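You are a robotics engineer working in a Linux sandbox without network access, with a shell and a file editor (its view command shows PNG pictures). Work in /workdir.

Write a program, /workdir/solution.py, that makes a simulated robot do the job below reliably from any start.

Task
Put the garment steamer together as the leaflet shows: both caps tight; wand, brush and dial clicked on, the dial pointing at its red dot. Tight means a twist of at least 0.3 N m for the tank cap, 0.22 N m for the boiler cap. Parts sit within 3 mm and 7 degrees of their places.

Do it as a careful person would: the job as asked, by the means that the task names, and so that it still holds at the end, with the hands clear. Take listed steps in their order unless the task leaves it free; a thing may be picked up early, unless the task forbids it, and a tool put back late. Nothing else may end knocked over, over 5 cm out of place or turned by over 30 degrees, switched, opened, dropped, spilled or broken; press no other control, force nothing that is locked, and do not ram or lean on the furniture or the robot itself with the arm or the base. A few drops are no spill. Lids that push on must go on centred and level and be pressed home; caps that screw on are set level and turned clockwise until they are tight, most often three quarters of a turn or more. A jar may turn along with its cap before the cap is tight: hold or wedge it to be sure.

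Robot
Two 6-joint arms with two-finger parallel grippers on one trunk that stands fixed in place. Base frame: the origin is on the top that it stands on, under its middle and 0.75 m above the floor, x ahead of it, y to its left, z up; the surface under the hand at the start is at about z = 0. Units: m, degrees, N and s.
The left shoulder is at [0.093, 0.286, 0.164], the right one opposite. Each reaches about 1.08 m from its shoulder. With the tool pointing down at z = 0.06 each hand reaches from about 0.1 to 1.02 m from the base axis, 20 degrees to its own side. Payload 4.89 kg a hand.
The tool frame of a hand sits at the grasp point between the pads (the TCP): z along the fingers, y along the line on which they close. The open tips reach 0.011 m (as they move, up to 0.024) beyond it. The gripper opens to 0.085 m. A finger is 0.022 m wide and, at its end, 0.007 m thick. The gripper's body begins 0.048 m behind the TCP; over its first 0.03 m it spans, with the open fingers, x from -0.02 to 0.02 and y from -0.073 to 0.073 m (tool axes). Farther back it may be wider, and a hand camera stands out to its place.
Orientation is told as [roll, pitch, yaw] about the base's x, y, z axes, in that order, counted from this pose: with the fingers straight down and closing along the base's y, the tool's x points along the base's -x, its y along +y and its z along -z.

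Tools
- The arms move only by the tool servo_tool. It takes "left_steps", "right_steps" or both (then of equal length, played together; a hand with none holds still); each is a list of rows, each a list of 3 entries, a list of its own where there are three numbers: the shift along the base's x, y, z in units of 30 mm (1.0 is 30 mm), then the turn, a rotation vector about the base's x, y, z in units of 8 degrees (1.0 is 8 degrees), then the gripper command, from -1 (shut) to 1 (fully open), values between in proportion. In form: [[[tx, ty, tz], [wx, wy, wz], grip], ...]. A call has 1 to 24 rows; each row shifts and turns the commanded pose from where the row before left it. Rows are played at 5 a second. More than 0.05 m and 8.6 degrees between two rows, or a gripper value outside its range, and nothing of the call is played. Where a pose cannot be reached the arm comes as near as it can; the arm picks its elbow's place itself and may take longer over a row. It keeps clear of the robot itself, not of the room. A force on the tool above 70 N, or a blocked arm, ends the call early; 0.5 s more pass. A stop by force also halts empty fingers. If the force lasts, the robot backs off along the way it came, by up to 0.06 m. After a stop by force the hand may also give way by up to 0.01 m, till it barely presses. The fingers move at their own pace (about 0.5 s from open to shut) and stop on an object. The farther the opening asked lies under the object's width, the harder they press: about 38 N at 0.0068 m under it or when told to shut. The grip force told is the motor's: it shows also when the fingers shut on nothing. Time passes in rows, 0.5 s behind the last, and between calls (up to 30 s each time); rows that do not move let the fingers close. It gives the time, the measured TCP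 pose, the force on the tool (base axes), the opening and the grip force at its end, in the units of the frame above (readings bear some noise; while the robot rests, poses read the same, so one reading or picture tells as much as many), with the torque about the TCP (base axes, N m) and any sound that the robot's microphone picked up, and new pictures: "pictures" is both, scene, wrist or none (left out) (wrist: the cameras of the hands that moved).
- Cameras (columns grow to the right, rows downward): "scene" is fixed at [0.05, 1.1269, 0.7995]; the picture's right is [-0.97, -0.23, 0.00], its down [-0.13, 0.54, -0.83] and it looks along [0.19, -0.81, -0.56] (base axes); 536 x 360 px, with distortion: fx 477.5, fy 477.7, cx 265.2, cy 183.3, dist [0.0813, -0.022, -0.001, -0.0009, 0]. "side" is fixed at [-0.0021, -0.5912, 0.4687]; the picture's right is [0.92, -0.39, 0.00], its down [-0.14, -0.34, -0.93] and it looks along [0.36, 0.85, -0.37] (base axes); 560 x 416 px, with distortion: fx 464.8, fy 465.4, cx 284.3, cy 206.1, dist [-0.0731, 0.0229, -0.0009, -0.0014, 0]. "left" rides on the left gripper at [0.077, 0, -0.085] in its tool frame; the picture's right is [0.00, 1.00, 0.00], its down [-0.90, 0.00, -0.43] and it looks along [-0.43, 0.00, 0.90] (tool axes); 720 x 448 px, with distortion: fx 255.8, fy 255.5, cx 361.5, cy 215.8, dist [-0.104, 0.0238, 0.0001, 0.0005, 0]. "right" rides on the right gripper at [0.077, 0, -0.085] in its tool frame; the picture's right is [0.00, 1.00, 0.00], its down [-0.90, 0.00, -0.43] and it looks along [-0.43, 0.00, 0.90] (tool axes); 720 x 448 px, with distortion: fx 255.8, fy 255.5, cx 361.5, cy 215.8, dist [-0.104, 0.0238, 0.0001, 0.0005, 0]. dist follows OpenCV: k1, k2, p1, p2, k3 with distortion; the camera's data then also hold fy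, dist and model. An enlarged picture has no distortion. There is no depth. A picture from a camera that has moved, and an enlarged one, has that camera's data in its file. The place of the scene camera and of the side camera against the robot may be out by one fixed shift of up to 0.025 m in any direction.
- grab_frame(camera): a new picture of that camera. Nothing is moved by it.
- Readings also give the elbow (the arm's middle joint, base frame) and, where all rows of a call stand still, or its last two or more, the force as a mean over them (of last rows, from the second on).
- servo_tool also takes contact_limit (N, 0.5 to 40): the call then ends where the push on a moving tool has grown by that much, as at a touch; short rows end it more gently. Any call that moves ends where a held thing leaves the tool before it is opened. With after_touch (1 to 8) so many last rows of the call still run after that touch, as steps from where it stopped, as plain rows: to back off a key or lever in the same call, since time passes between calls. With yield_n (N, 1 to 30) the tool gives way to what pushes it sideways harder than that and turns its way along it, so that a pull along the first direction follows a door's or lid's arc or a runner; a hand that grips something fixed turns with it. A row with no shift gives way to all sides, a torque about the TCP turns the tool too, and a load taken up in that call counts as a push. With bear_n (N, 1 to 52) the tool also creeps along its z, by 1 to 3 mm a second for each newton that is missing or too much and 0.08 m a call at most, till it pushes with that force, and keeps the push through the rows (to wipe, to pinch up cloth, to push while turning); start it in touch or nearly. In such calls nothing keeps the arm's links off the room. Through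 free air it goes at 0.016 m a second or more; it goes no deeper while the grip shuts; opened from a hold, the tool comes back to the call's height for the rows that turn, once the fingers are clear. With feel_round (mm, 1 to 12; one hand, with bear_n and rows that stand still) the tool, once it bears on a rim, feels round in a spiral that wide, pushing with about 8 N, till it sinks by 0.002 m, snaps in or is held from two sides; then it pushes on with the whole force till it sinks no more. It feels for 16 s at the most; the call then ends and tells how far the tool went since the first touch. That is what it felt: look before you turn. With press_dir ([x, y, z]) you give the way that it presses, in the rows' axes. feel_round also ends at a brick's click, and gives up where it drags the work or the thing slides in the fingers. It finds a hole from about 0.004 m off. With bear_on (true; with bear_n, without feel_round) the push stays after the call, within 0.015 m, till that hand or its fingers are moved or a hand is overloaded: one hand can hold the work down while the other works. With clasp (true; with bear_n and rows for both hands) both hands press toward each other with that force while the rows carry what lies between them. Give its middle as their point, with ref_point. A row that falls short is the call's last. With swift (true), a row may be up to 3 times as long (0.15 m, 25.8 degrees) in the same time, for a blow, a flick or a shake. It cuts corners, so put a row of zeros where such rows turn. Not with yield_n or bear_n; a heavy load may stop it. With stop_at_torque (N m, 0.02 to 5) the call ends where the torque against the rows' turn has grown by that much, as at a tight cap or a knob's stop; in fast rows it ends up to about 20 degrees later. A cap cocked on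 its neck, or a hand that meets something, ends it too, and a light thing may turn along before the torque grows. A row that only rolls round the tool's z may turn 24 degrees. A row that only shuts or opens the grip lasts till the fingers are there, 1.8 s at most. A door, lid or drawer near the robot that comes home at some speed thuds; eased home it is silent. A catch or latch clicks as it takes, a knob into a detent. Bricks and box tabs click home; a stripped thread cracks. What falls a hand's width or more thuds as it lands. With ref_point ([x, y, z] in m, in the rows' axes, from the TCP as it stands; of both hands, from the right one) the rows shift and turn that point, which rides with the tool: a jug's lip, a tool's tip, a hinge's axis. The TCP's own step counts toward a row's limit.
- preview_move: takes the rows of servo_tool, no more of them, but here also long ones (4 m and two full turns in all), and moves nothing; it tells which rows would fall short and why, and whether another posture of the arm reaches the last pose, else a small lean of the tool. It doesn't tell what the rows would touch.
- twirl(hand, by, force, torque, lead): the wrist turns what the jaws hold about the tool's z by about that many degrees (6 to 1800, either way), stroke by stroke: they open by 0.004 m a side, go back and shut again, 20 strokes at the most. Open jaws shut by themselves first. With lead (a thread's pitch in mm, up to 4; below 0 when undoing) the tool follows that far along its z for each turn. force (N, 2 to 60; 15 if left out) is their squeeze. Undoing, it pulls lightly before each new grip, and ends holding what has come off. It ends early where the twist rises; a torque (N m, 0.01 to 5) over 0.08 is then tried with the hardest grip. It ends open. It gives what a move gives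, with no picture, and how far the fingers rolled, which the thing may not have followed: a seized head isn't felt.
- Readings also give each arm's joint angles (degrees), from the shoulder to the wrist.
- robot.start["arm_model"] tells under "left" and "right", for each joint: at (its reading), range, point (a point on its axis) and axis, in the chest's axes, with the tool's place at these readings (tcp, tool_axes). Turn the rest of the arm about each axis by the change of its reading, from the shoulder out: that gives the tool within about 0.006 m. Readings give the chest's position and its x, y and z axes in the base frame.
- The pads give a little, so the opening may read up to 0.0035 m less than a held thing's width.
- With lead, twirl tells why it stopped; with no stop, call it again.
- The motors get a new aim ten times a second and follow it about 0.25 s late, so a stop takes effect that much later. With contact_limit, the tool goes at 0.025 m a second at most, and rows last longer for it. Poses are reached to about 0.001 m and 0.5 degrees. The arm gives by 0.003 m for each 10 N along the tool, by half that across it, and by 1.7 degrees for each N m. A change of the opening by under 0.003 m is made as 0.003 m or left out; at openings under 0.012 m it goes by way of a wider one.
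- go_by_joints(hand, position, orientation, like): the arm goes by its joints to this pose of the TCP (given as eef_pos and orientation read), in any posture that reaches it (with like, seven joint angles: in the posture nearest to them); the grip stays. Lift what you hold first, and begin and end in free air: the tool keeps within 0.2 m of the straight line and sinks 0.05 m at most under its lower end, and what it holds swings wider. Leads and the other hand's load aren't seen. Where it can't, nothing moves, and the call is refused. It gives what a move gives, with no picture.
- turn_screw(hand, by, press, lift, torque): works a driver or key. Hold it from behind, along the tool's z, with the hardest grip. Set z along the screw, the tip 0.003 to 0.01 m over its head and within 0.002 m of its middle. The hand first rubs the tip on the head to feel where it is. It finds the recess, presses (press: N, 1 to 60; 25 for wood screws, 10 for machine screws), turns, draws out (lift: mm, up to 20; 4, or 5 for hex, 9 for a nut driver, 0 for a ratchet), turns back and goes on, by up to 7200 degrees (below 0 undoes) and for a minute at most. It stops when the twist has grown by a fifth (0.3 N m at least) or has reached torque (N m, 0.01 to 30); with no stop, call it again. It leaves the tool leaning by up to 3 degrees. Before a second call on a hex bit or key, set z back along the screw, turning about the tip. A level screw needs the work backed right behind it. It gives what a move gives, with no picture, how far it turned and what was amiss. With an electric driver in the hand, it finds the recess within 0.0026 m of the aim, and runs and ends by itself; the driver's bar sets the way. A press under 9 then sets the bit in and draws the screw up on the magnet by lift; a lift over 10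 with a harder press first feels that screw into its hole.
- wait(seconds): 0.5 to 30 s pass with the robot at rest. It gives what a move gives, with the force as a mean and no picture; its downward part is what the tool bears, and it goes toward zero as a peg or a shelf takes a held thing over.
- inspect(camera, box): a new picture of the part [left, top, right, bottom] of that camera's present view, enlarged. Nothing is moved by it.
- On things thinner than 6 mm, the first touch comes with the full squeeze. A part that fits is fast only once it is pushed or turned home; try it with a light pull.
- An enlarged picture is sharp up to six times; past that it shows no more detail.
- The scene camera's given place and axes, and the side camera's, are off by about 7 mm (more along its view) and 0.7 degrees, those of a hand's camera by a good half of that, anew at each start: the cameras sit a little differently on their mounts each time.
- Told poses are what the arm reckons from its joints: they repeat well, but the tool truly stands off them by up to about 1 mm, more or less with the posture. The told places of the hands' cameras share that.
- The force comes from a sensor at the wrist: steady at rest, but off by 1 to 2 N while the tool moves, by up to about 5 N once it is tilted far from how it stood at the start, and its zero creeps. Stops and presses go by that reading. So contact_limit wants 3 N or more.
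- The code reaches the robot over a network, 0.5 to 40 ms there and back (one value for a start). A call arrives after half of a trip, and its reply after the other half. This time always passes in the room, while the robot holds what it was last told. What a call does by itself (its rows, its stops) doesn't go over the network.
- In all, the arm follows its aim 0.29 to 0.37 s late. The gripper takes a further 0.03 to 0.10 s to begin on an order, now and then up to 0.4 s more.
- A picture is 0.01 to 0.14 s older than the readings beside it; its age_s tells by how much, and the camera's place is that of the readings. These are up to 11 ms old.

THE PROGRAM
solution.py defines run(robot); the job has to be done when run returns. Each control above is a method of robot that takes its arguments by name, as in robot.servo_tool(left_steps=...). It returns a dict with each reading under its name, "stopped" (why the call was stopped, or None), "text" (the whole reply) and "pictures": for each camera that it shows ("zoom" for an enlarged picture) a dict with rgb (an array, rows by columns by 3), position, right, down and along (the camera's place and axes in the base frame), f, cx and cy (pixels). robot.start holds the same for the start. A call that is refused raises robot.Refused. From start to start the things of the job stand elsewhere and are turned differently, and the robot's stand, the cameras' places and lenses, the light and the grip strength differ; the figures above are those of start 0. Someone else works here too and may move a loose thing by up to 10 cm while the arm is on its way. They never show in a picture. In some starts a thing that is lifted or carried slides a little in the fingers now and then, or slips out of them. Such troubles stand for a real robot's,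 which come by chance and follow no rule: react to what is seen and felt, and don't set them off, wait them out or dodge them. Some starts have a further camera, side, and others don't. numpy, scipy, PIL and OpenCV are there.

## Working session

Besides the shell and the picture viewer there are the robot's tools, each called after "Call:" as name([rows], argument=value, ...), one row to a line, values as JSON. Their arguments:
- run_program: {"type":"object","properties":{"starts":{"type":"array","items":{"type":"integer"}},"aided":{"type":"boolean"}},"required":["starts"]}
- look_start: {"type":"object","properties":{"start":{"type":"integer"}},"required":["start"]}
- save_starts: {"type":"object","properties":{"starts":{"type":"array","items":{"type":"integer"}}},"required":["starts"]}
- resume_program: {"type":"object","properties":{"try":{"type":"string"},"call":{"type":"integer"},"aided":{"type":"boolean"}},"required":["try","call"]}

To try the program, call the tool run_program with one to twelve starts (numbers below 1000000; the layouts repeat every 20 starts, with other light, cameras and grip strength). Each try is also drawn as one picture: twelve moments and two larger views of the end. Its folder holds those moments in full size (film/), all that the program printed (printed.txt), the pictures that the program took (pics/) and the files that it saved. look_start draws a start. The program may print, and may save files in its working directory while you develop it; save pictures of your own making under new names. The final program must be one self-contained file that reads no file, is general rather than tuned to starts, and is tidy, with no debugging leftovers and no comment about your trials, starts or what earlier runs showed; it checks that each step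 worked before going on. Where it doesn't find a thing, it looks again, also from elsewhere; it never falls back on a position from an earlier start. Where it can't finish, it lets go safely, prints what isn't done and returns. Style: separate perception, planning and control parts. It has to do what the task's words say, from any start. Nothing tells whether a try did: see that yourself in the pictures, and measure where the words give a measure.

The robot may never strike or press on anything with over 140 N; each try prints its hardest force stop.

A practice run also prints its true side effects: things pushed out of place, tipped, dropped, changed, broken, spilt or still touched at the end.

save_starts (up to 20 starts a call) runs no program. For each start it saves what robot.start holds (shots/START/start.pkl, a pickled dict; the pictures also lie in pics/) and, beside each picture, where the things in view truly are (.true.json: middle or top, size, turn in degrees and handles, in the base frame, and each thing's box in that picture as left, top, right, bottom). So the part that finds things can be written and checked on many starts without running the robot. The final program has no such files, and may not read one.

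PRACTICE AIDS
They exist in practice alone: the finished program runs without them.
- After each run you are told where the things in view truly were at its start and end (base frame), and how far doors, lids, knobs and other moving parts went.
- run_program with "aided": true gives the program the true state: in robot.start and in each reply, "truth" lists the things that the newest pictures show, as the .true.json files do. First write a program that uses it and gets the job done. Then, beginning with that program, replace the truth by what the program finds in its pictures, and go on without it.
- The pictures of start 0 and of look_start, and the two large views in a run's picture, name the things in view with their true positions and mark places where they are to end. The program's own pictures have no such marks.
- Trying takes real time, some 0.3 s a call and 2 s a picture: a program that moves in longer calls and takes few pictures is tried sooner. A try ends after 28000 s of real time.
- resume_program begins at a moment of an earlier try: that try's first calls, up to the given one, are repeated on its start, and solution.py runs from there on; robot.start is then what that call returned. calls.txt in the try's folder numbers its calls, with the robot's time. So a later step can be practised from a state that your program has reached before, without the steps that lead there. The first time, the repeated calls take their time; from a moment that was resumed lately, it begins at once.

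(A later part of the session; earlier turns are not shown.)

```bash
cd /workdir; cat work/src/a_model* work/src/b_product*
```

```text
"""Puts the garment steamer together in the order of its leaflet.

The right arm does the work and sees with its hand camera; the left arm is swung out of the way.
Sections: geometry, the product, perception, planning, control, the job.
Lengths are in metres and angles in degrees; the sizes of parts are written in millimetres.
"""
import collections
import contextlib
import copy
import dataclasses
import functools
import itertools
import math

import cv2
import numpy as np
from scipy.ndimage import gaussian_filter, maximum_filter
from scipy.spatial.transform import Rotation

# ------------------------------------------------------------------------------------------------
# Geometry
# ------------------------------------------------------------------------------------------------

MM = 1e-3
UP = np.array([0.0, 0.0, 1.0])
inv = np.linalg.inv


def shift(x=0.0, y=0.0, z=0.0):
    T = np.eye(4)
    T[:3, 3] = x, y, z
    return T


def turn(x=0.0, y=0.0, z=0.0):
    """The rotation about the origin by a rotation vector."""
    T = np.eye(4)
    T[:3, :3] = Rotation.from_rotvec([x, y, z], degrees=True).as_matrix()
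    return T


def raised(T, height):
    return shift(z=height) @ T


def apply(T, points):
    return points @ T[:3, :3].T + T[:3, 3]


def unit(v):
    return v / np.maximum(np.linalg.norm(v, axis=-1, keepdims=True), 1e-12)


def heading(v):
    return math.degrees(math.atan2(v[1], v[0]))


def wrap(angle):
    return (angle + 180) % 360 - 180


def angle_between(a, b):
    return math.degrees(math.acos(np.clip(unit(a) @ unit(b), -1, 1)))


def tilt(T):
    """How far a frame's z leans from straight up."""
    return angle_between(T[:3, 2], UP)


def levelled(T, pivot):
    """The pose set upright about a point of its own frame."""
    return shift(*apply(T, pivot)) @ turn(z=heading(T[:, 0])) @ shift(*-pivot)


def rotation_vector(T):
    return Rotation.from_matrix(T[:3, :3]).as_rotvec(degrees=True)


class Solid:
    """An upright block: round if `half` is a radius, rectangular if it is two half sizes.

    `foot` is its half size at the bottom if it tapers, `bore` that of a hole from the top, and
    `hollow` the half size and depth of one from below. `bevel` and `lead` are the chamfers of the top's
    outer and inner edge. A block that is not `sharp` hides and obstructs, but has no edges to measure.
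    """

    def __init__(self, half, z, colour=None, at=(0, 0), foot=None, bore=None, hollow=None, bevel=0.0, lead=0.0,
                 sharp=True):
        self.half = np.atleast_1d(half) * MM
        self.foot = self.half if foot is None else np.atleast_1d(foot) * MM
        self.bore = None if bore is None else np.atleast_1d(bore) * MM
        self.hollow = None if hollow is None else (np.atleast_1d(hollow[0]) * MM, hollow[1] * MM)
        self.round = len(self.half) == 1
        self.low, self.high = z[0] * MM, z[1] * MM
        self.at = np.array(at) * MM
        self.bevel, self.lead = bevel * MM, lead * MM
        self.colour, self.sharp = colour, sharp

    def moved(self, offset):
        solid = copy.copy(self)
        solid.at, solid.low, solid.high = self.at + offset[:2], self.low + offset[2], self.high + offset[2]
        return solid

    def _half_at(self, z):
        if self.foot is self.half:
            return self.half
        share = np.clip((np.asarray(z) - self.low) / (self.high - self.low), 0, 1)
        return self.foot + share[..., None] * (self.half - self.foot)

    def _beyond(self, xy, half):
        if self.round:
            return np.hypot(xy[..., 0], xy[..., 1]) - half[..., 0]
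        return np.maximum(np.abs(xy[..., 0]) - half[..., 0], np.abs(xy[..., 1]) - half[..., 1])

    def distance(self, points):
        """How far the points lie outside the block at least; negative inside."""
        xy, z = points[..., :2] - self.at, points[..., 2]
        wall = self._beyond(xy, self._half_at(z)) + np.clip(z - self.high + self.bevel, 0, self.bevel)
        outside = np.maximum(wall, np.maximum(self.low - z, z - self.high))
        if self.bore is not None:
            chamfer = np.clip(z - self.high + self.lead, 0, self.lead)
            outside = np.maximum(outside, chamfer - self._beyond(xy, self.bore))
        if self.hollow:
            outside = np.maximum(outside, np.minimum(-self._beyond(xy, self.hollow[0]), self.low + self.hollow[1] - z))
        return outside

    def _loop(self, half, z, spacing, extent=1.0):
        """Points and tangents along a level outline; `extent` under 1 leaves out the corners."""
        if self.round:
            count = int(np.clip(2 * np.pi * half[0] / spacing, 12, 72))
            a = np.arange(count) * 2 * np.pi / count
            xy, along = half * np.c_[np.cos(a), np.sin(a)], np.c_[-np.sin(a), np.cos(a)]
        else:
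            sx, sy = (np.linspace(-extent, extent, int(np.clip(2 * h / spacing + 1.5, 3, 20))) for h in half)
            xy = half * np.concatenate([np.c_[sx, 0 * sx + side] for side in (-1, 1)]
                                       + [np.c_[0 * sy + side, sy] for side in (-1, 1)])
            along = np.repeat(np.eye(2), [2 * len(sx), 2 * len(sy)], axis=0)
        return np.c_[self.at + xy, np.full(len(xy), z)], np.c_[along, np.zeros(len(xy))]

    def edges(self, eye, spacing):
        """Points and tangents of the creases, and of the outline as seen from `eye`."""
        loops = [(self.half, self.high - self.bevel)]
        if self.high > self.low:
            loops.append((self.foot, self.low))
        if self.bevel:
            loops.append((self.half - self.bevel, self.high))
        if self.bore is not None:
            loops += [(self.bore, self.high - self.lead), (self.bore, self.low)]
        if self.lead:
            loops.append((self.bore + self.lead, self.high))
        if self.hollow:
            loops += [(self.hollow[0], self.low), (self.hollow[0], self.low + self.hollow[1])]
        lines = [self._loop(half, z, spacing, 0.85) for half, z in loops]
        if self.round:
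            towards = eye[:2] - self.at
            middle = math.atan2(towards[1], towards[0])
            aside = math.acos(min(1.0, self.half[0] / max(np.hypot(*towards), 1e-6)))
            corners = [(math.cos(middle + s * aside), math.sin(middle + s * aside)) for s in (-1, 1)]
        else:
            corners = itertools.product((-1, 1), repeat=2)
        share = np.linspace(0.12, 0.88, min(int((self.high - self.low) / spacing), 16))[:, None]
        for corner in corners:
            bottom = np.r_[self.at + self.foot * corner, self.low]
            top = np.r_[self.at + self.half * corner, self.high]
            lines.append((bottom + share * (top - bottom), np.tile(unit(top - bottom), (len(share), 1))))
        return lines

    def skin(self, spacing):
        """Points spread over the walls and both ends."""
        heights = np.linspace(self.low, self.high - self.bevel, int((self.high - self.low) / spacing) + 2)
        loops = [(self._half_at(z), z) for z in heights]
        for half, z in ((self.foot, self.low), (self.half, self.high)):
            core = np.zeros_like(half) if self.bore is None else self.bore + self.lead
            count = max(int((half - core).min() / spacing), 1)
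            loops += [(core + (half - core) * (k + 0.5) / count, z) for k in range(count)]
        return np.concatenate([self._loop(half, z, spacing)[0] for half, z in loops])


class Shape:
    """Blocks that form one rigid body, whose real edges lie within `tolerance` of theirs."""

    def __init__(self, *solids, spacing=4 * MM, tolerance=0.35 * MM):
        self.solids, self.tolerance = solids, tolerance
        skins = [solid.skin(spacing) for solid in solids]
        self.skin = np.concatenate(skins)
        self.under_skin = np.concatenate([skin + 0.07 * (skin.mean(0) - skin) for skin in skins])
        self.paint = np.concatenate([[solid.colour or ""] * len(s) for solid, s in zip(solids, skins)])
        self.low, self.high = self.skin.min(0), self.skin.max(0)
        self.middle = (self.low + self.high) / 2

    def box(self, T, margin):
        """The corners of a box round the body at pose T."""
        return apply(T, np.array(list(itertools.product(*zip(self.low - margin, self.high + margin)))))

    def lowest(self, T):
        return apply(T, self.skin)[:, 2].min()

    def distance(self, points):
        return np.min([solid.distance(points) for solid in self.solids], axis=0)

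    def edges(self, eye, spacing=2 * MM):
        lines = [line for solid in self.solids if solid.sharp for line in solid.edges(eye, spacing)]
        return np.concatenate([p for p, _ in lines]), np.concatenate([t for _, t in lines])


# ------------------------------------------------------------------------------------------------
# The product and the hand
# ------------------------------------------------------------------------------------------------

# Middle hue, half width of the hue and least saturation of each colour.
HUES = {"purple": (276, 30, 0.18), "blue": (216, 12, 0.45), "sky": (198, 12, 0.3),
        "green": (128, 25, 0.35), "red": (10, 14, 0.5)}
SATURATION, BRIGHTNESS = 1, 2
ALL_ROUND = range(0, 360, 15)


@dataclasses.dataclass
class Marks:
    """Spots that tell a thing's front from the `turns` at which it otherwise looks the same.

    They are lower in one channel than the places `beside` them, and face along `normal`.
    """
    spots: list
    beside: list
    normal: tuple
    channel: int
    turns: tuple = (0, 180)


@dataclasses.dataclass
class Grip:
    """A way to hold a part: the fingertips' middle, the width between them, and the hand's turns.

    The fingers close across the part's axis, or along it if `endwise`.
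    """
    tips: tuple
    width: float
    turns: tuple = ALL_ROUND
    squeeze: float = 12
    soft: bool = False
    endwise: bool = False

    @property
    def open_gap(self):
        return (self.width + 11) * MM

    @property
    def held_gap(self):
        return (self.width - self.squeeze * self.soft) * MM

    def frames(self):
        """Frames at the tips in the part's frame, whose y is the line on which the fingers close."""
        return [shift(*np.array(self.tips) * MM) @ turn(z=angle) @ turn(x=90 * self.endwise) for angle in self.turns]


@dataclasses.dataclass(eq=False)
class Thing:
    """A part, and how it goes onto its host.

    It ends at `seat` in the host's frame. It first meets the host `entry` above that, and rests
    `loose` above it until it is clicked on or screwed to `twist` (N m) on a thread of `pitch`.
    It is fitted by its `grip`, from above; by its `pinches` it is turned over if it has fallen.
    It begins in a `holder` if it has one, `stands` if it is steady without one, and is `reversible`
    if it goes on either way up.
    """
    name: str
    shape: Shape
    host: "Thing" = None
    seat: tuple = (0, 0, 0)
    entry: float = 0
    loose: float = 0
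    grip: Grip = None
    pinches: tuple = ()
    marks: Marks = None
    holder: Shape = None
    stands: bool = True
    reversible: bool = False
    clicks: bool = False
    twist: float = 0
    pitch: float = 0

    @property
    def round(self):
        return self.shape.solids[0].round

    @property
    def on_host(self):
        return shift(*np.array(self.seat) * MM)

    @property
    def on_base(self):
        return self.host.on_base @ self.on_host if self.host else np.eye(4)

    @property
    def spins(self):
        """The turns about its seat with which it may be put on."""
        return [turn(z=angle) for angle in ([0] if self.marks else range(0, 360, 10))]

    def rests(self):
        """The poses in which it can lie on the level z = 0, upright first."""
        def settled(T):
            return raised(T, -self.shape.lowest(T))

        def on_side(angle):
            leans = [settled(turn(y=90 + lean) @ turn(z=angle)) for lean in range(-18, 19)]
            return min(leans, key=lambda T: apply(T, self.shape.middle)[2])

        if self.reversible:
            return [np.eye(4)]
        return [np.eye(4), settled(turn(y=180)), *map(on_side, range(0, 360, 180 if self.round else 90))]


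def dot(radius, angle, colour=None):
    a = math.radians(angle)
    return Solid(radius, (50.15, 50.15), colour, at=(45 + 20.5 * math.cos(a), -30 + 20.5 * math.sin(a)))


BASE = Thing("base", Shape(
    Solid((100, 55), (0, 50), "white", sharp=False),
    Solid((32.8, 46.8), (50, 64), "purple", at=(-60, 0), bore=(28.8, 42.8), lead=2),
    Solid((14.35, 12.35), (50, 68), "purple", at=(74, 22), bore=(9.4, 7.4), lead=2),
    Solid(15, (50, 72), at=(14, 22), bore=9.7, lead=1.2, bevel=0.4),
    Solid(3, (50, 60), at=(45, -30), bevel=1),
    dot(2.7, 180), dot(0.95, 135), dot(1.4, 90), dot(1.9, 45)))

TRAP = Thing(
    "limescale trap",
    Shape(Solid(8.5, (0, 40), "metal"), Solid(13.5, (40, 43), "metal"), Solid(7, (43, 55), "metal", bevel=1)),
    BASE, seat=(14, 22, 32), entry=40, grip=Grip((0, 0, 45), 14, squeeze=9), stands=False,
    pinches=[Grip((0, 0, 54), 14), Grip((0, 0, 57), 14), Grip((0, 0, 10), 17), Grip((0, 0, 27), 17)],
    holder=Shape(Solid(12.4, (0, 18), bore=9.2)))

RING = Thing(
    "seal ring", Shape(Solid(21, (0, 8), "red", bore=15.8)),
    BASE, seat=(14, 22, 50), entry=37, grip=Grip((0, 0, 1.5), 42, squeeze=17, soft=True),
    pinches=[Grip((0, 0, 4), 42, squeeze=17, soft=True)], reversible=True)

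BOILER_CAP = Thing(
    "boiler cap", Shape(Solid(21, (0, 35), "black", hollow=(17.5, 32), bevel=1.6)),
    BASE, seat=(14, 22, 58), entry=29, loose=6, grip=Grip((0, 0, 15), 42), pinches=[Grip((0, 0, 17.5), 42)],
    twist=0.22, pitch=2)

DIAL = Thing(
    "dial",
    Shape(Solid(15, (0, 16), "purple", hollow=(3.3, 10), bevel=1.3), Solid((7, 1.4), (16.6, 16.6), at=(-7.5, 0))),
    BASE, seat=(45, -30, 51), entry=9, loose=1, grip=Grip((0, 0, 6), 30), pinches=[Grip((0, 0, 8), 30)], clicks=True,
    marks=Marks([(-x, 0, 16) for x in range(3, 13)], [(0, 4, 0), (0, -4, 0)], (0, 0, 1), SATURATION,
                turns=range(0, 360, 4)))

TANK = Thing(
    "water tank",
    Shape(Solid((28, 42), (0, 70), "sky"), Solid(18, (70, 82), "sky", bore=13.2, lead=1, bevel=0.4)),
    BASE, seat=(-60, 0, 50), entry=14, grip=Grip((0, 0, 50), 56, turns=(90, 270)),
    pinches=[Grip((0, 0, 41), 56, turns=(90, 270)),
             *(Grip((0, y, 35), 70, turns=(90, 270), endwise=True) for y in (-33, 33))],
    marks=Marks([(x, -42, z) for x in range(-6, 7) for z in (27.8, 41, 54.3)], [(0, 0, 4), (0, 0, -4)],
                (0, -1, 0), SATURATION))

FILTER = Thing(
    "filter", Shape(Solid(12, (0, 55)), Solid(16.5, (55, 58), "green"), Solid(7, (58, 70), "green", bevel=1)),
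    TANK, seat=(0, 0, 27), entry=55, grip=Grip((0, 0, 60), 14, squeeze=9), stands=False,
    pinches=[Grip((0, 0, 69), 14), Grip((0, 0, 72), 14), Grip((0, 0, 14), 24), Grip((0, 0, 42), 24)],
    holder=Shape(Solid(16, (0, 19), bore=12.7)))

TANK_CAP = Thing(
    "tank cap", Shape(Solid(23, (0, 31), "blue", hollow=(19.5, 28), bevel=1.5)),
    TANK, seat=(0, 0, 71), entry=26, loose=6, grip=Grip((0, 0, 11), 46), pinches=[Grip((0, 0, 15.5), 46)],
    twist=0.3, pitch=3)

WAND = Thing(
    "wand",
    Shape(Solid((40, 15.8), (99, 133.3), "white"), Solid((40, 15.8), (78, 99), foot=(13.5, 15.8), sharp=False),
          Solid(14, (20, 78)), Solid((9, 7), (0, 20), sharp=False)),
    BASE, seat=(74, 22, 50), entry=18, loose=1.4, grip=Grip((0, 0, 110), 32, turns=(0, 180)), clicks=True,
    pinches=[Grip((0, 0, 40), 28, turns=(90, 270)), Grip((0, 0, 108), 32, turns=(0, 180))], stands=False,
    marks=Marks([(x, -16.5, 107.5) for x in range(-25, 26, 10)] + [(x, -16.5, 95.5) for x in (-10, 0, 10)],
                [(5, 0, 0), (-5, 0, 0)], (0, -1, 0), BRIGHTNESS),
    holder=Shape(Solid((14, 12), (0, 17), bore=(9.6, 7.6))))

BRUSH = Thing(
    "brush",
    Shape(Solid((43.4, 19.5), (0, 17.3), "purple", hollow=((40.5, 16.5), 13)),
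          Solid((39, 4.6), (2, 14), "black", at=(0, -24), sharp=False)),
    WAND, seat=(0, 0, 121), entry=14, loose=1, grip=Grip((0, -4.5, 6), 48, turns=(0, 180)), clicks=True,
    pinches=[Grip((0, -4.5, 8.6), 48, turns=(0, 180)),
             *(Grip((x, 0, 8.6), 17.3, turns=(0, 180), endwise=True) for x in (-34, 34))],
    marks=Marks([(x, -25, 13) for x in range(-34, 35, 2)], [(0, 20, 5)], (0, 0, 1), BRIGHTNESS))

STEPS = (TRAP, RING, BOILER_CAP, DIAL, TANK, FILTER, TANK_CAP, WAND, BRUSH)


@functools.lru_cache(None)
def assembly(count):
    """The shape of the base with the first parts fitted to it."""
    solids = [solid.moved(thing.on_base[:3, 3]) for thing in (BASE, *STEPS[:count]) for solid in thing.shape.solids]
    return Shape(*solids, tolerance=(0.7 if count else 0.35) * MM)


FULL_GAP = 85 * MM
DOWN = np.diag([-1.0, 1.0, -1.0, 1.0])  # the tool with its fingers straight down
CAMERA_AT = np.array([77, 0, -85]) * MM
CAMERA_BODY = Shape(Solid((30, 22), (-130, -76), at=(80, 0)), spacing=8 * MM)


def tip_reach(gap):
    """How far the fingertips stand beyond the TCP; their links swing on an arc."""
    return math.sqrt(0.0575 ** 2 - (gap / 2 - 0.0055) ** 2) - 0.033


@functools.lru_cache(None)
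def gripper_shape(gap_mm):
    half, tip = gap_mm / 2, tip_reach(gap_mm * MM) / MM
    finger = [(11.3, 0, 7.6, tip - 38, tip), (12, 7, 14, tip - 38, tip - 8), (14, 7, 24, tip - 45, tip - 24),
              (20, 2, 32, -95, tip - 38)]
    blocks = [Solid((x, (outer - inner) / 2), (back, front), at=(0, side * (half + (inner + outer) / 2)))
              for x, inner, outer, back, front in finger for side in (-1, 1)]
    return Shape(*blocks, Solid((20, 25), (-80, -48)), Solid(42, (-200, -78)), spacing=6 * MM)


def gripper(gap):
    """The gripper's shape in the tool frame at an opening."""
    return gripper_shape(round(gap / MM))


@dataclasses.dataclass
class Hold:
    """A part as it sits in the fingers: `pose` is in the tool frame.

    If it is not to be fitted from this hold, `rest` is the pose in which it is to be put down.
    """
    part: Thing
    grip: Grip
    pose: np.ndarray
    rest: np.ndarray = None

    @property
    def rights(self):
        """Whether the part is left upright."""
        return self.rest is None or tilt(self.rest) < 1

    @property
    def depth(self):
        """How far the fingertips reach past the part's near end."""
        skin = apply(self.pose, self.part.shape.skin)
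        return tip_reach(self.grip.held_gap) - skin[np.abs(skin[:, 0]) < 14 * MM, 2].min()

    def tool_at(self, T):
        """The tool's pose when the part is at T."""
        return T @ inv(self.pose)
```

```bash
cd /workdir; cat work/src/c_percept.py work/src/c_search.py
```

```text
# ------------------------------------------------------------------------------------------------
# Perception
# ------------------------------------------------------------------------------------------------

class View:
    """An enlarged, undistorted picture of the hand camera, with the hand and its load as they stood."""

    def __init__(self, picture, mount, hand):
        self.rgb = picture["rgb"]
        self.focal = np.array([picture["f"], picture.get("fy", picture["f"])])
        self.centre = np.array([picture["cx"], picture["cy"]])
        u, _, vt = np.linalg.svd(np.c_[picture["right"], picture["down"], picture["along"]])
        self.pose = shift(*picture["position"])
        self.pose[:3, :3] = u @ vt
        self.pose = self.pose @ mount
        self.hand = hand
        self.tones = cv2.GaussianBlur(16 * np.sqrt(self.rgb.astype(np.float32) + 8), (0, 0), 0.8)
        self.hsv = cv2.cvtColor(cv2.GaussianBlur(self.rgb.astype(np.float32) / 255, (0, 0), 1.2),
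                                cv2.COLOR_RGB2HSV)

    @property
    def eye(self):
        return self.pose[:3, 3]

    def pixels(self, points):
        local = apply(inv(self.pose), points)
        return local[..., :2] / np.maximum(local[..., 2:], MM) * self.focal + self.centre

    def inside(self, uv, margin=3):
        return np.all((uv > margin) & (uv < np.array(self.rgb.shape[1::-1]) - 1 - margin), axis=-1)

    def sees(self, points, bodies):
        """Which points are in the picture and hidden by neither the bodies nor the hand."""
        seen = self.inside(self.pixels(points))
        seen[seen] = unhidden(points[seen], self.eye, [*bodies, *self.hand])
        return seen


def sample(image, uv, method=cv2.INTER_LINEAR):
    grid = np.atleast_2d(uv[..., 0]).astype(np.float32), np.atleast_2d(uv[..., 1]).astype(np.float32)
    values = cv2.remap(image, *grid, method, borderMode=cv2.BORDER_REPLICATE)
    return values.reshape(uv.shape[:-1] + image.shape[2:])


RAY_STEPS = np.r_[np.geomspace(0.6, 12, 9), np.arange(15, 180, 3.0)] * MM


def unhidden(points, eye, bodies):
    """Which points have a free line of sight to the eye. A body is a shape and its pose."""
    length = np.linalg.norm(eye - points, axis=1, keepdims=True)
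    rays = points[:, None] + unit(eye - points)[:, None] * np.minimum(RAY_STEPS, length)[..., None]
    free = np.ones(len(points), bool)
    for shape, T in bodies:
        local = apply(inv(T), rays)
        near = np.all((local > shape.low - MM) & (local < shape.high + MM), axis=2) & free[:, None]
        if near.any():
            free[np.nonzero(near)[0][shape.distance(local[near]) < -0.03 * MM]] = False
    return free


def ramp(value, zero, one):
    return np.clip((value - zero) / (one - zero), 0, 1)


def likeness(hsv, colour):
    """How well pixels match one of the product's colours, from 0 to 1."""
    hue, saturation, value = hsv[..., 0], hsv[..., 1], hsv[..., 2]
    if colour == "black":
        return ramp(saturation, 0.5, 0.3) * ramp(value, 0.62, 0.45)
    if colour == "white":
        return ramp(saturation, 0.4, 0.25) * ramp(value, 0.2, 0.35)
    if colour == "metal":
        return ramp(saturation, 0.4, 0.25)
    middle, width, least = HUES[colour]
    return ramp(np.abs(wrap(hue - middle)), width + 10, width) * ramp(saturation, least - 0.12, least)


def colour_steps(view, uv, normal, reach):
    """Offsets (in pixels) and strengths (0 to 1) of the steps in colour along each normal."""
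    offsets = np.arange(-reach - 2.0, reach + 2.5)
    line = uv[:, None] + normal[:, None] * offsets[:, None]
    across = (normal[:, ::-1] * [1, -1])[:, None]
    profile = sum(sample(view.tones, line + across * side) for side in (-1.5, 0, 1.5)) / 3
    slope = np.linalg.norm(profile[:, 2:] - profile[:, :-2], axis=2) / 2
    before, here, after = slope[:, :-2], slope[:, 1:-1], slope[:, 2:]
    peak = (here > before) & (here >= after)
    between = 0.5 * (before - after) / np.minimum(before - 2 * here + after, -1e-6)
    return offsets[2:-2] + np.where(peak, between, 0), peak * here ** 2 / (here ** 2 + 16)


class EdgeMatch:
    """The edges of a shape that one view should show, and the steps in colour found near them."""

    def __init__(self, view, shape, T, others):
        points, tangents = shape.edges(apply(inv(T), view.eye))
        world = apply(T, points)
        sideways = np.linalg.norm(np.cross(unit(world - view.eye), tangents @ T[:3, :3].T), axis=1)
        seen = (sideways > 0.3) & view.sees(world, [(shape, T), *others])
        self.view, self.points, self.tangents = view, points[seen], tangents[seen]

    def measure(self, T, blur):
        """Looks within about `blur` of the edges at pose T. Offsets are kept in metres."""
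        view = self.view
        self.world = apply(T, self.points)
        uv = view.pixels(self.world)
        along = view.pixels(self.world + 1e-4 * self.tangents @ T[:3, :3].T) - uv
        normal = unit(along)[:, ::-1] * [1, -1]
        pixel = apply(inv(view.pose), self.world)[:, 2:] / view.focal[0]
        moved = np.stack([view.pixels(self.world + step) - uv for step in 1e-5 * np.eye(3)], axis=1)
        self.gradient = (moved * normal[:, None]).sum(2) * pixel / 1e-5
        self.blur = np.maximum(blur, 0.7 * pixel)
        offsets, self.strength = colour_steps(view, uv, normal, int(3 * (self.blur / pixel).mean()) + 2)
        self.offsets = offsets * pixel

    def slopes(self, frame):
        """How far each edge moves for shifts along and turns about the frame's axes."""
        lever = np.cross(self.world - frame[:3, 3], self.gradient)
        return np.c_[self.gradient @ frame[:3, :3], math.radians(1) * lever @ frame[:3, :3]]

    def support(self, moved=0.0):
        return self.strength * np.exp(-0.5 * ((self.offsets - moved) / self.blur) ** 2)


def fit(shape, T, views, others, spread, blurs, axes=None, mount_spread=None):
    """Moves the pose until the shape's edges lie on the pictures' edges.

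    `spread` is how far the pose may be off (mm and degrees, along `axes`), and `blurs` how widely
    each round searches (mm). With `mount_spread` the cameras' common error is corrected as well.
    """
    axes = np.eye(4) if axes is None else axes
    spread = np.r_[spread, np.zeros(6) if mount_spread is None else mount_spread] * np.tile([MM] * 3 + [1] * 3, 2)
    total = np.zeros(12)
    for count, blur in enumerate(blurs):
        if count % 3 == 0:
            matches = [EdgeMatch(view, shape, T, others) for view in views]
            matches = [match for match in matches if len(match.points) > 8]
        frame = axes.copy()
        frame[:3, 3] = apply(T, shape.middle)
        slopes = []
        for match in matches:
            match.measure(T, blur * MM)
            slopes.append(np.c_[match.slopes(frame), -match.slopes(match.view.pose)] * spread)
        step = np.zeros(12)
        for _ in range(6):
            matrix, vector = np.eye(12), -total
            for match, slope in zip(matches, slopes):
                support = match.support((slope @ step)[:, None])
                mass = support.sum(1)
                target = (support * match.offsets).sum(1) / (mass + 1e-9)
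                weight = 0.1 * mass / (mass + 0.3) / match.blur[:, 0] ** 2
                matrix = matrix + slope.T @ (slope * weight[:, None])
                vector = vector + slope.T @ (weight * target)
            step = np.linalg.solve(matrix, vector)
        total += step
        step = step * spread
        T = frame @ shift(*step[:3]) @ turn(*step[3:6]) @ inv(frame) @ T
        for view in views if mount_spread is not None else ():
            view.pose = view.pose @ shift(*step[6:9]) @ turn(*step[9:])
    return T


def colour_match(shape, T, view, others):
    """How well the painted faces in a view have their colours; a colour of which little shows counts less."""
    skin = apply(T, shape.skin)
    shown = np.nonzero((shape.paint != "") & view.inside(view.pixels(skin)))[0]
    shown = shown[::len(shown) // 300 + 1]
    shown = shown[view.sees(skin[shown], [(shape, T), *others])]
    if not len(shown):
        return 1.0
    hsv = sample(view.hsv, view.pixels(apply(T, shape.under_skin[shown])), cv2.INTER_NEAREST)
    colours, counts = np.unique(shape.paint[shown], return_counts=True)
    matches = [likeness(hsv[shape.paint[shown] == colour], colour).mean() for colour in colours]
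    return np.average(matches, weights=np.minimum(counts, 15))


def agreement(shape, T, views, others):
    """How well the views show the shape at this pose, from 0 to 1; each counts by how much it sees."""
    total, count = 0.0, 0
    for view in views:
        match = EdgeMatch(view, shape, T, others)
        if len(match.points) > 8:
            match.measure(T, shape.tolerance)
            total += match.support().max(1).sum() * ramp(colour_match(shape, T, view, others), 0.1, 0.6)
            count += len(match.points)
    return total / max(count, 40)


BLURS = (7, 5.5, 4, 3, 2, 1.4, 1, 0.7, 0.5, 0.35, 0.25, 0.25)
CONVINCING = 0.3    # agreement at which a close view confirms a pose
LIKELY = 0.4        # agreement at which a find among many guesses is believed
CERTAIN = 0.75      # agreement at which nothing better is looked for
UNDECIDED = 0.22    # contrast between that of marks and that of a plain face
MOUNT_SPREAD = (3, 3, 3, 0.6, 0.6, 0.6)


Finding = collections.namedtuple("Finding", "score pose")


def measure(shape, guess, views, others, spread, widest=2, **options):
    """How well the views agree with the fitted pose, and that pose."""
    T = fit(shape, guess, views, others, spread, [blur for blur in BLURS if blur <= widest], **options)
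    return Finding(agreement(shape, T, views, others), T)


def best_of(findings):
    return max(findings, key=lambda finding: finding.score, default=Finding(0, None))


def plainest(plain, others):
    """The plain finding, unless it is doubtful and one of the others fits clearly better."""
    if plain.score > CERTAIN:
        return plain
    other = best_of(others)
    return other if other.score > max(plain.score + 0.1, CONVINCING) else plain


def unevenness(view, points):
    """How much the picture varies over the points; an edge among them makes it large."""
    return np.linalg.norm(sample(view.tones, view.pixels(points)).std(0))


def mark_contrast(thing, T, view, others):
    """How clearly a view shows the thing's marks at this pose."""
    marks = thing.marks
    spots, normal = np.array(marks.spots) * MM, np.array(marks.normal)
    outside = apply(T, spots + MM * normal)
    seen = view.sees(outside, others)
    if unit(view.eye - outside.mean(0)) @ T[:3, :3] @ normal < 0.3 or seen.mean() < 0.5:
        return UNDECIDED
    places = spots[seen] + np.array([(0, 0, 0), *marks.beside])[:, None] * MM
    contrasts = []
    for error in itertools.product((-MM, 0, MM), repeat=3):
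        level = sample(view.hsv, view.pixels(apply(T, places + error)), cv2.INTER_NEAREST)[..., marks.channel]
        contrasts.append(np.median(1 - level[0] / (level[1:].min(0) + 0.01)))
    return max(0, *contrasts)


def facing(thing, T, view, others):
    """Of the poses that look alike, the one that the marks speak for; None if the view cannot tell."""
    turns = np.array(thing.marks.turns)
    contrasts = np.array([mark_contrast(thing, T @ turn(z=angle), view, others) for angle in turns])
    if np.ptp(contrasts) < 0.12:
        return None
    best = np.radians(turns[contrasts > contrasts.max() - np.ptp(contrasts) / 3])
    return T @ turn(z=heading((np.cos(best).sum(), np.sin(best).sum())))


class Planes:
    """Several views laid over each other on level planes, where all that has this height coincides."""

    CORNER, SIZE, CELL, LEVEL = np.array([0.0, -0.44]), (320, 510), 2 * MM, 3 * MM

    def __init__(self, views, blur):
        self.views, self.blur, self.maps = views, blur * MM / self.CELL, {}

    def _laid(self, view, image, height):
        """A view's image as it falls on the cells at a height; zero where the view does not reach."""
        cells = np.array([[0, self.CELL, self.CORNER[0]], [self.CELL, 0, self.CORNER[1]], [0, 0, height], [0, 0, 1]])
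        lens = np.r_[np.c_[np.diag(view.focal), view.centre], [[0, 0, 1]]]
        return cv2.warpPerspective(image, lens @ inv(view.pose)[:3] @ cells, self.SIZE[::-1],
                                   flags=cv2.INTER_LINEAR | cv2.WARP_INVERSE_MAP)

    def _feature(self, view, height, colour):
        """A colour's likeness, or else the direction of edges as a complex number of twice its angle."""
        if colour:
            return likeness(self._laid(view, view.hsv, height), colour)
        tones = self._laid(view, view.tones, height)
        dx, dy = (cv2.Sobel(tones, -1, k, 1 - k, ksize=1, scale=0.5) for k in (0, 1))
        xx, yy, xy = (cv2.transform(a * b, np.ones((1, 3))) for a, b in ((dx, dx), (dy, dy), (dx, dy)))
        return (xx - yy + 2j * xy) / (xx + yy + 60)

    def _map(self, level, colour):
        if (level, colour) not in self.maps:
            total, count = 0, 0
            for view in self.views:
                inside = self._laid(view, np.ones(view.rgb.shape[:2], np.float32), level * self.LEVEL)
                inside = cv2.erode(inside, np.ones((3, 3))) > 0.99
                total, count = total + self._feature(view, level * self.LEVEL, colour) * inside, count + inside
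            mean = gaussian_filter(total / np.maximum(count, 1.5), self.blur)
            self.maps[level, colour] = np.pad(mean, 64).astype(np.float32 if colour else np.complex64)
        return self.maps[level, colour]

    def _mean(self, points, colour, weights):
        """For each cell, the weighted mean of a feature over the points, counted from that cell."""
        total = 0
        cells = np.round(points / [self.CELL, self.CELL, self.LEVEL]).astype(int) + [64, 64, 0]
        for (i, j, level), weight in zip(cells, weights):
            total = total + weight * self._map(level, colour)[i:i + self.SIZE[0], j:j + self.SIZE[1]]
        return total.real / len(points)

    def scores(self, shape, rest, yaws):
        """For each yaw of a resting pose, how well the shape matches with its middle at each cell."""
        rest = shift(*-apply(rest, shape.middle)[:2]) @ rest
        above = 5 * UP
        edges, tangents = shape.edges(apply(inv(rest), above), 5 * MM)
        edges, tangents, skin = apply(rest, edges), tangents @ rest[:3, :3].T, apply(rest, shape.skin)
        level = np.nonzero((np.abs(tangents[:, 2]) < 0.3) & unhidden(edges, above, [(shape, rest)]))[0]
        level = level[::len(level) // 90 + 1]
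        on_top = unhidden(skin + 0.3 * MM * UP, above, [(shape, rest @ shift(z=1e-5))])
        patches = {colour: skin[on_top & (shape.paint == colour)] for colour in set(shape.paint[on_top]) - {""}}
        for yaw in yaws:
            R = turn(z=yaw)
            directions = tangents[level] @ R[:3, :3].T
            normals = (-(directions[:, 0] - 1j * directions[:, 1]) ** 2).astype(np.complex64)
            score = np.maximum(self._mean(apply(R, edges[level]), None, normals), 0)
            for colour, patch in patches.items():
                patch = patch[::len(patch) // 24 + 1]
                score *= 0.1 + self._mean(apply(R, patch), colour, itertools.repeat(1))
            yield R @ rest, score

    def candidates(self, shape, rest, count):
        """The likeliest poses of a shape that rests in a given way."""
        alike_all_round = shape.solids[0].round and abs(rest[2, 2]) > 0.99
        poses, best, choice = [], np.zeros(self.SIZE), np.zeros(self.SIZE, int)
        for pose, score in self.scores(shape, rest, [0] if alike_all_round else range(0, 360, 6)):
            choice[score > best] = len(poses)
            best = np.maximum(best, score)
            poses.append(pose)
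        peaks = np.argwhere((best == maximum_filter(best, 9)) & (best > 0))
        peaks = peaks[np.argsort(-best[tuple(peaks.T)])[:count]]
        return [shift(*self.CORNER + self.CELL * peak) @ poses[choice[tuple(peak)]] for peak in peaks]
```

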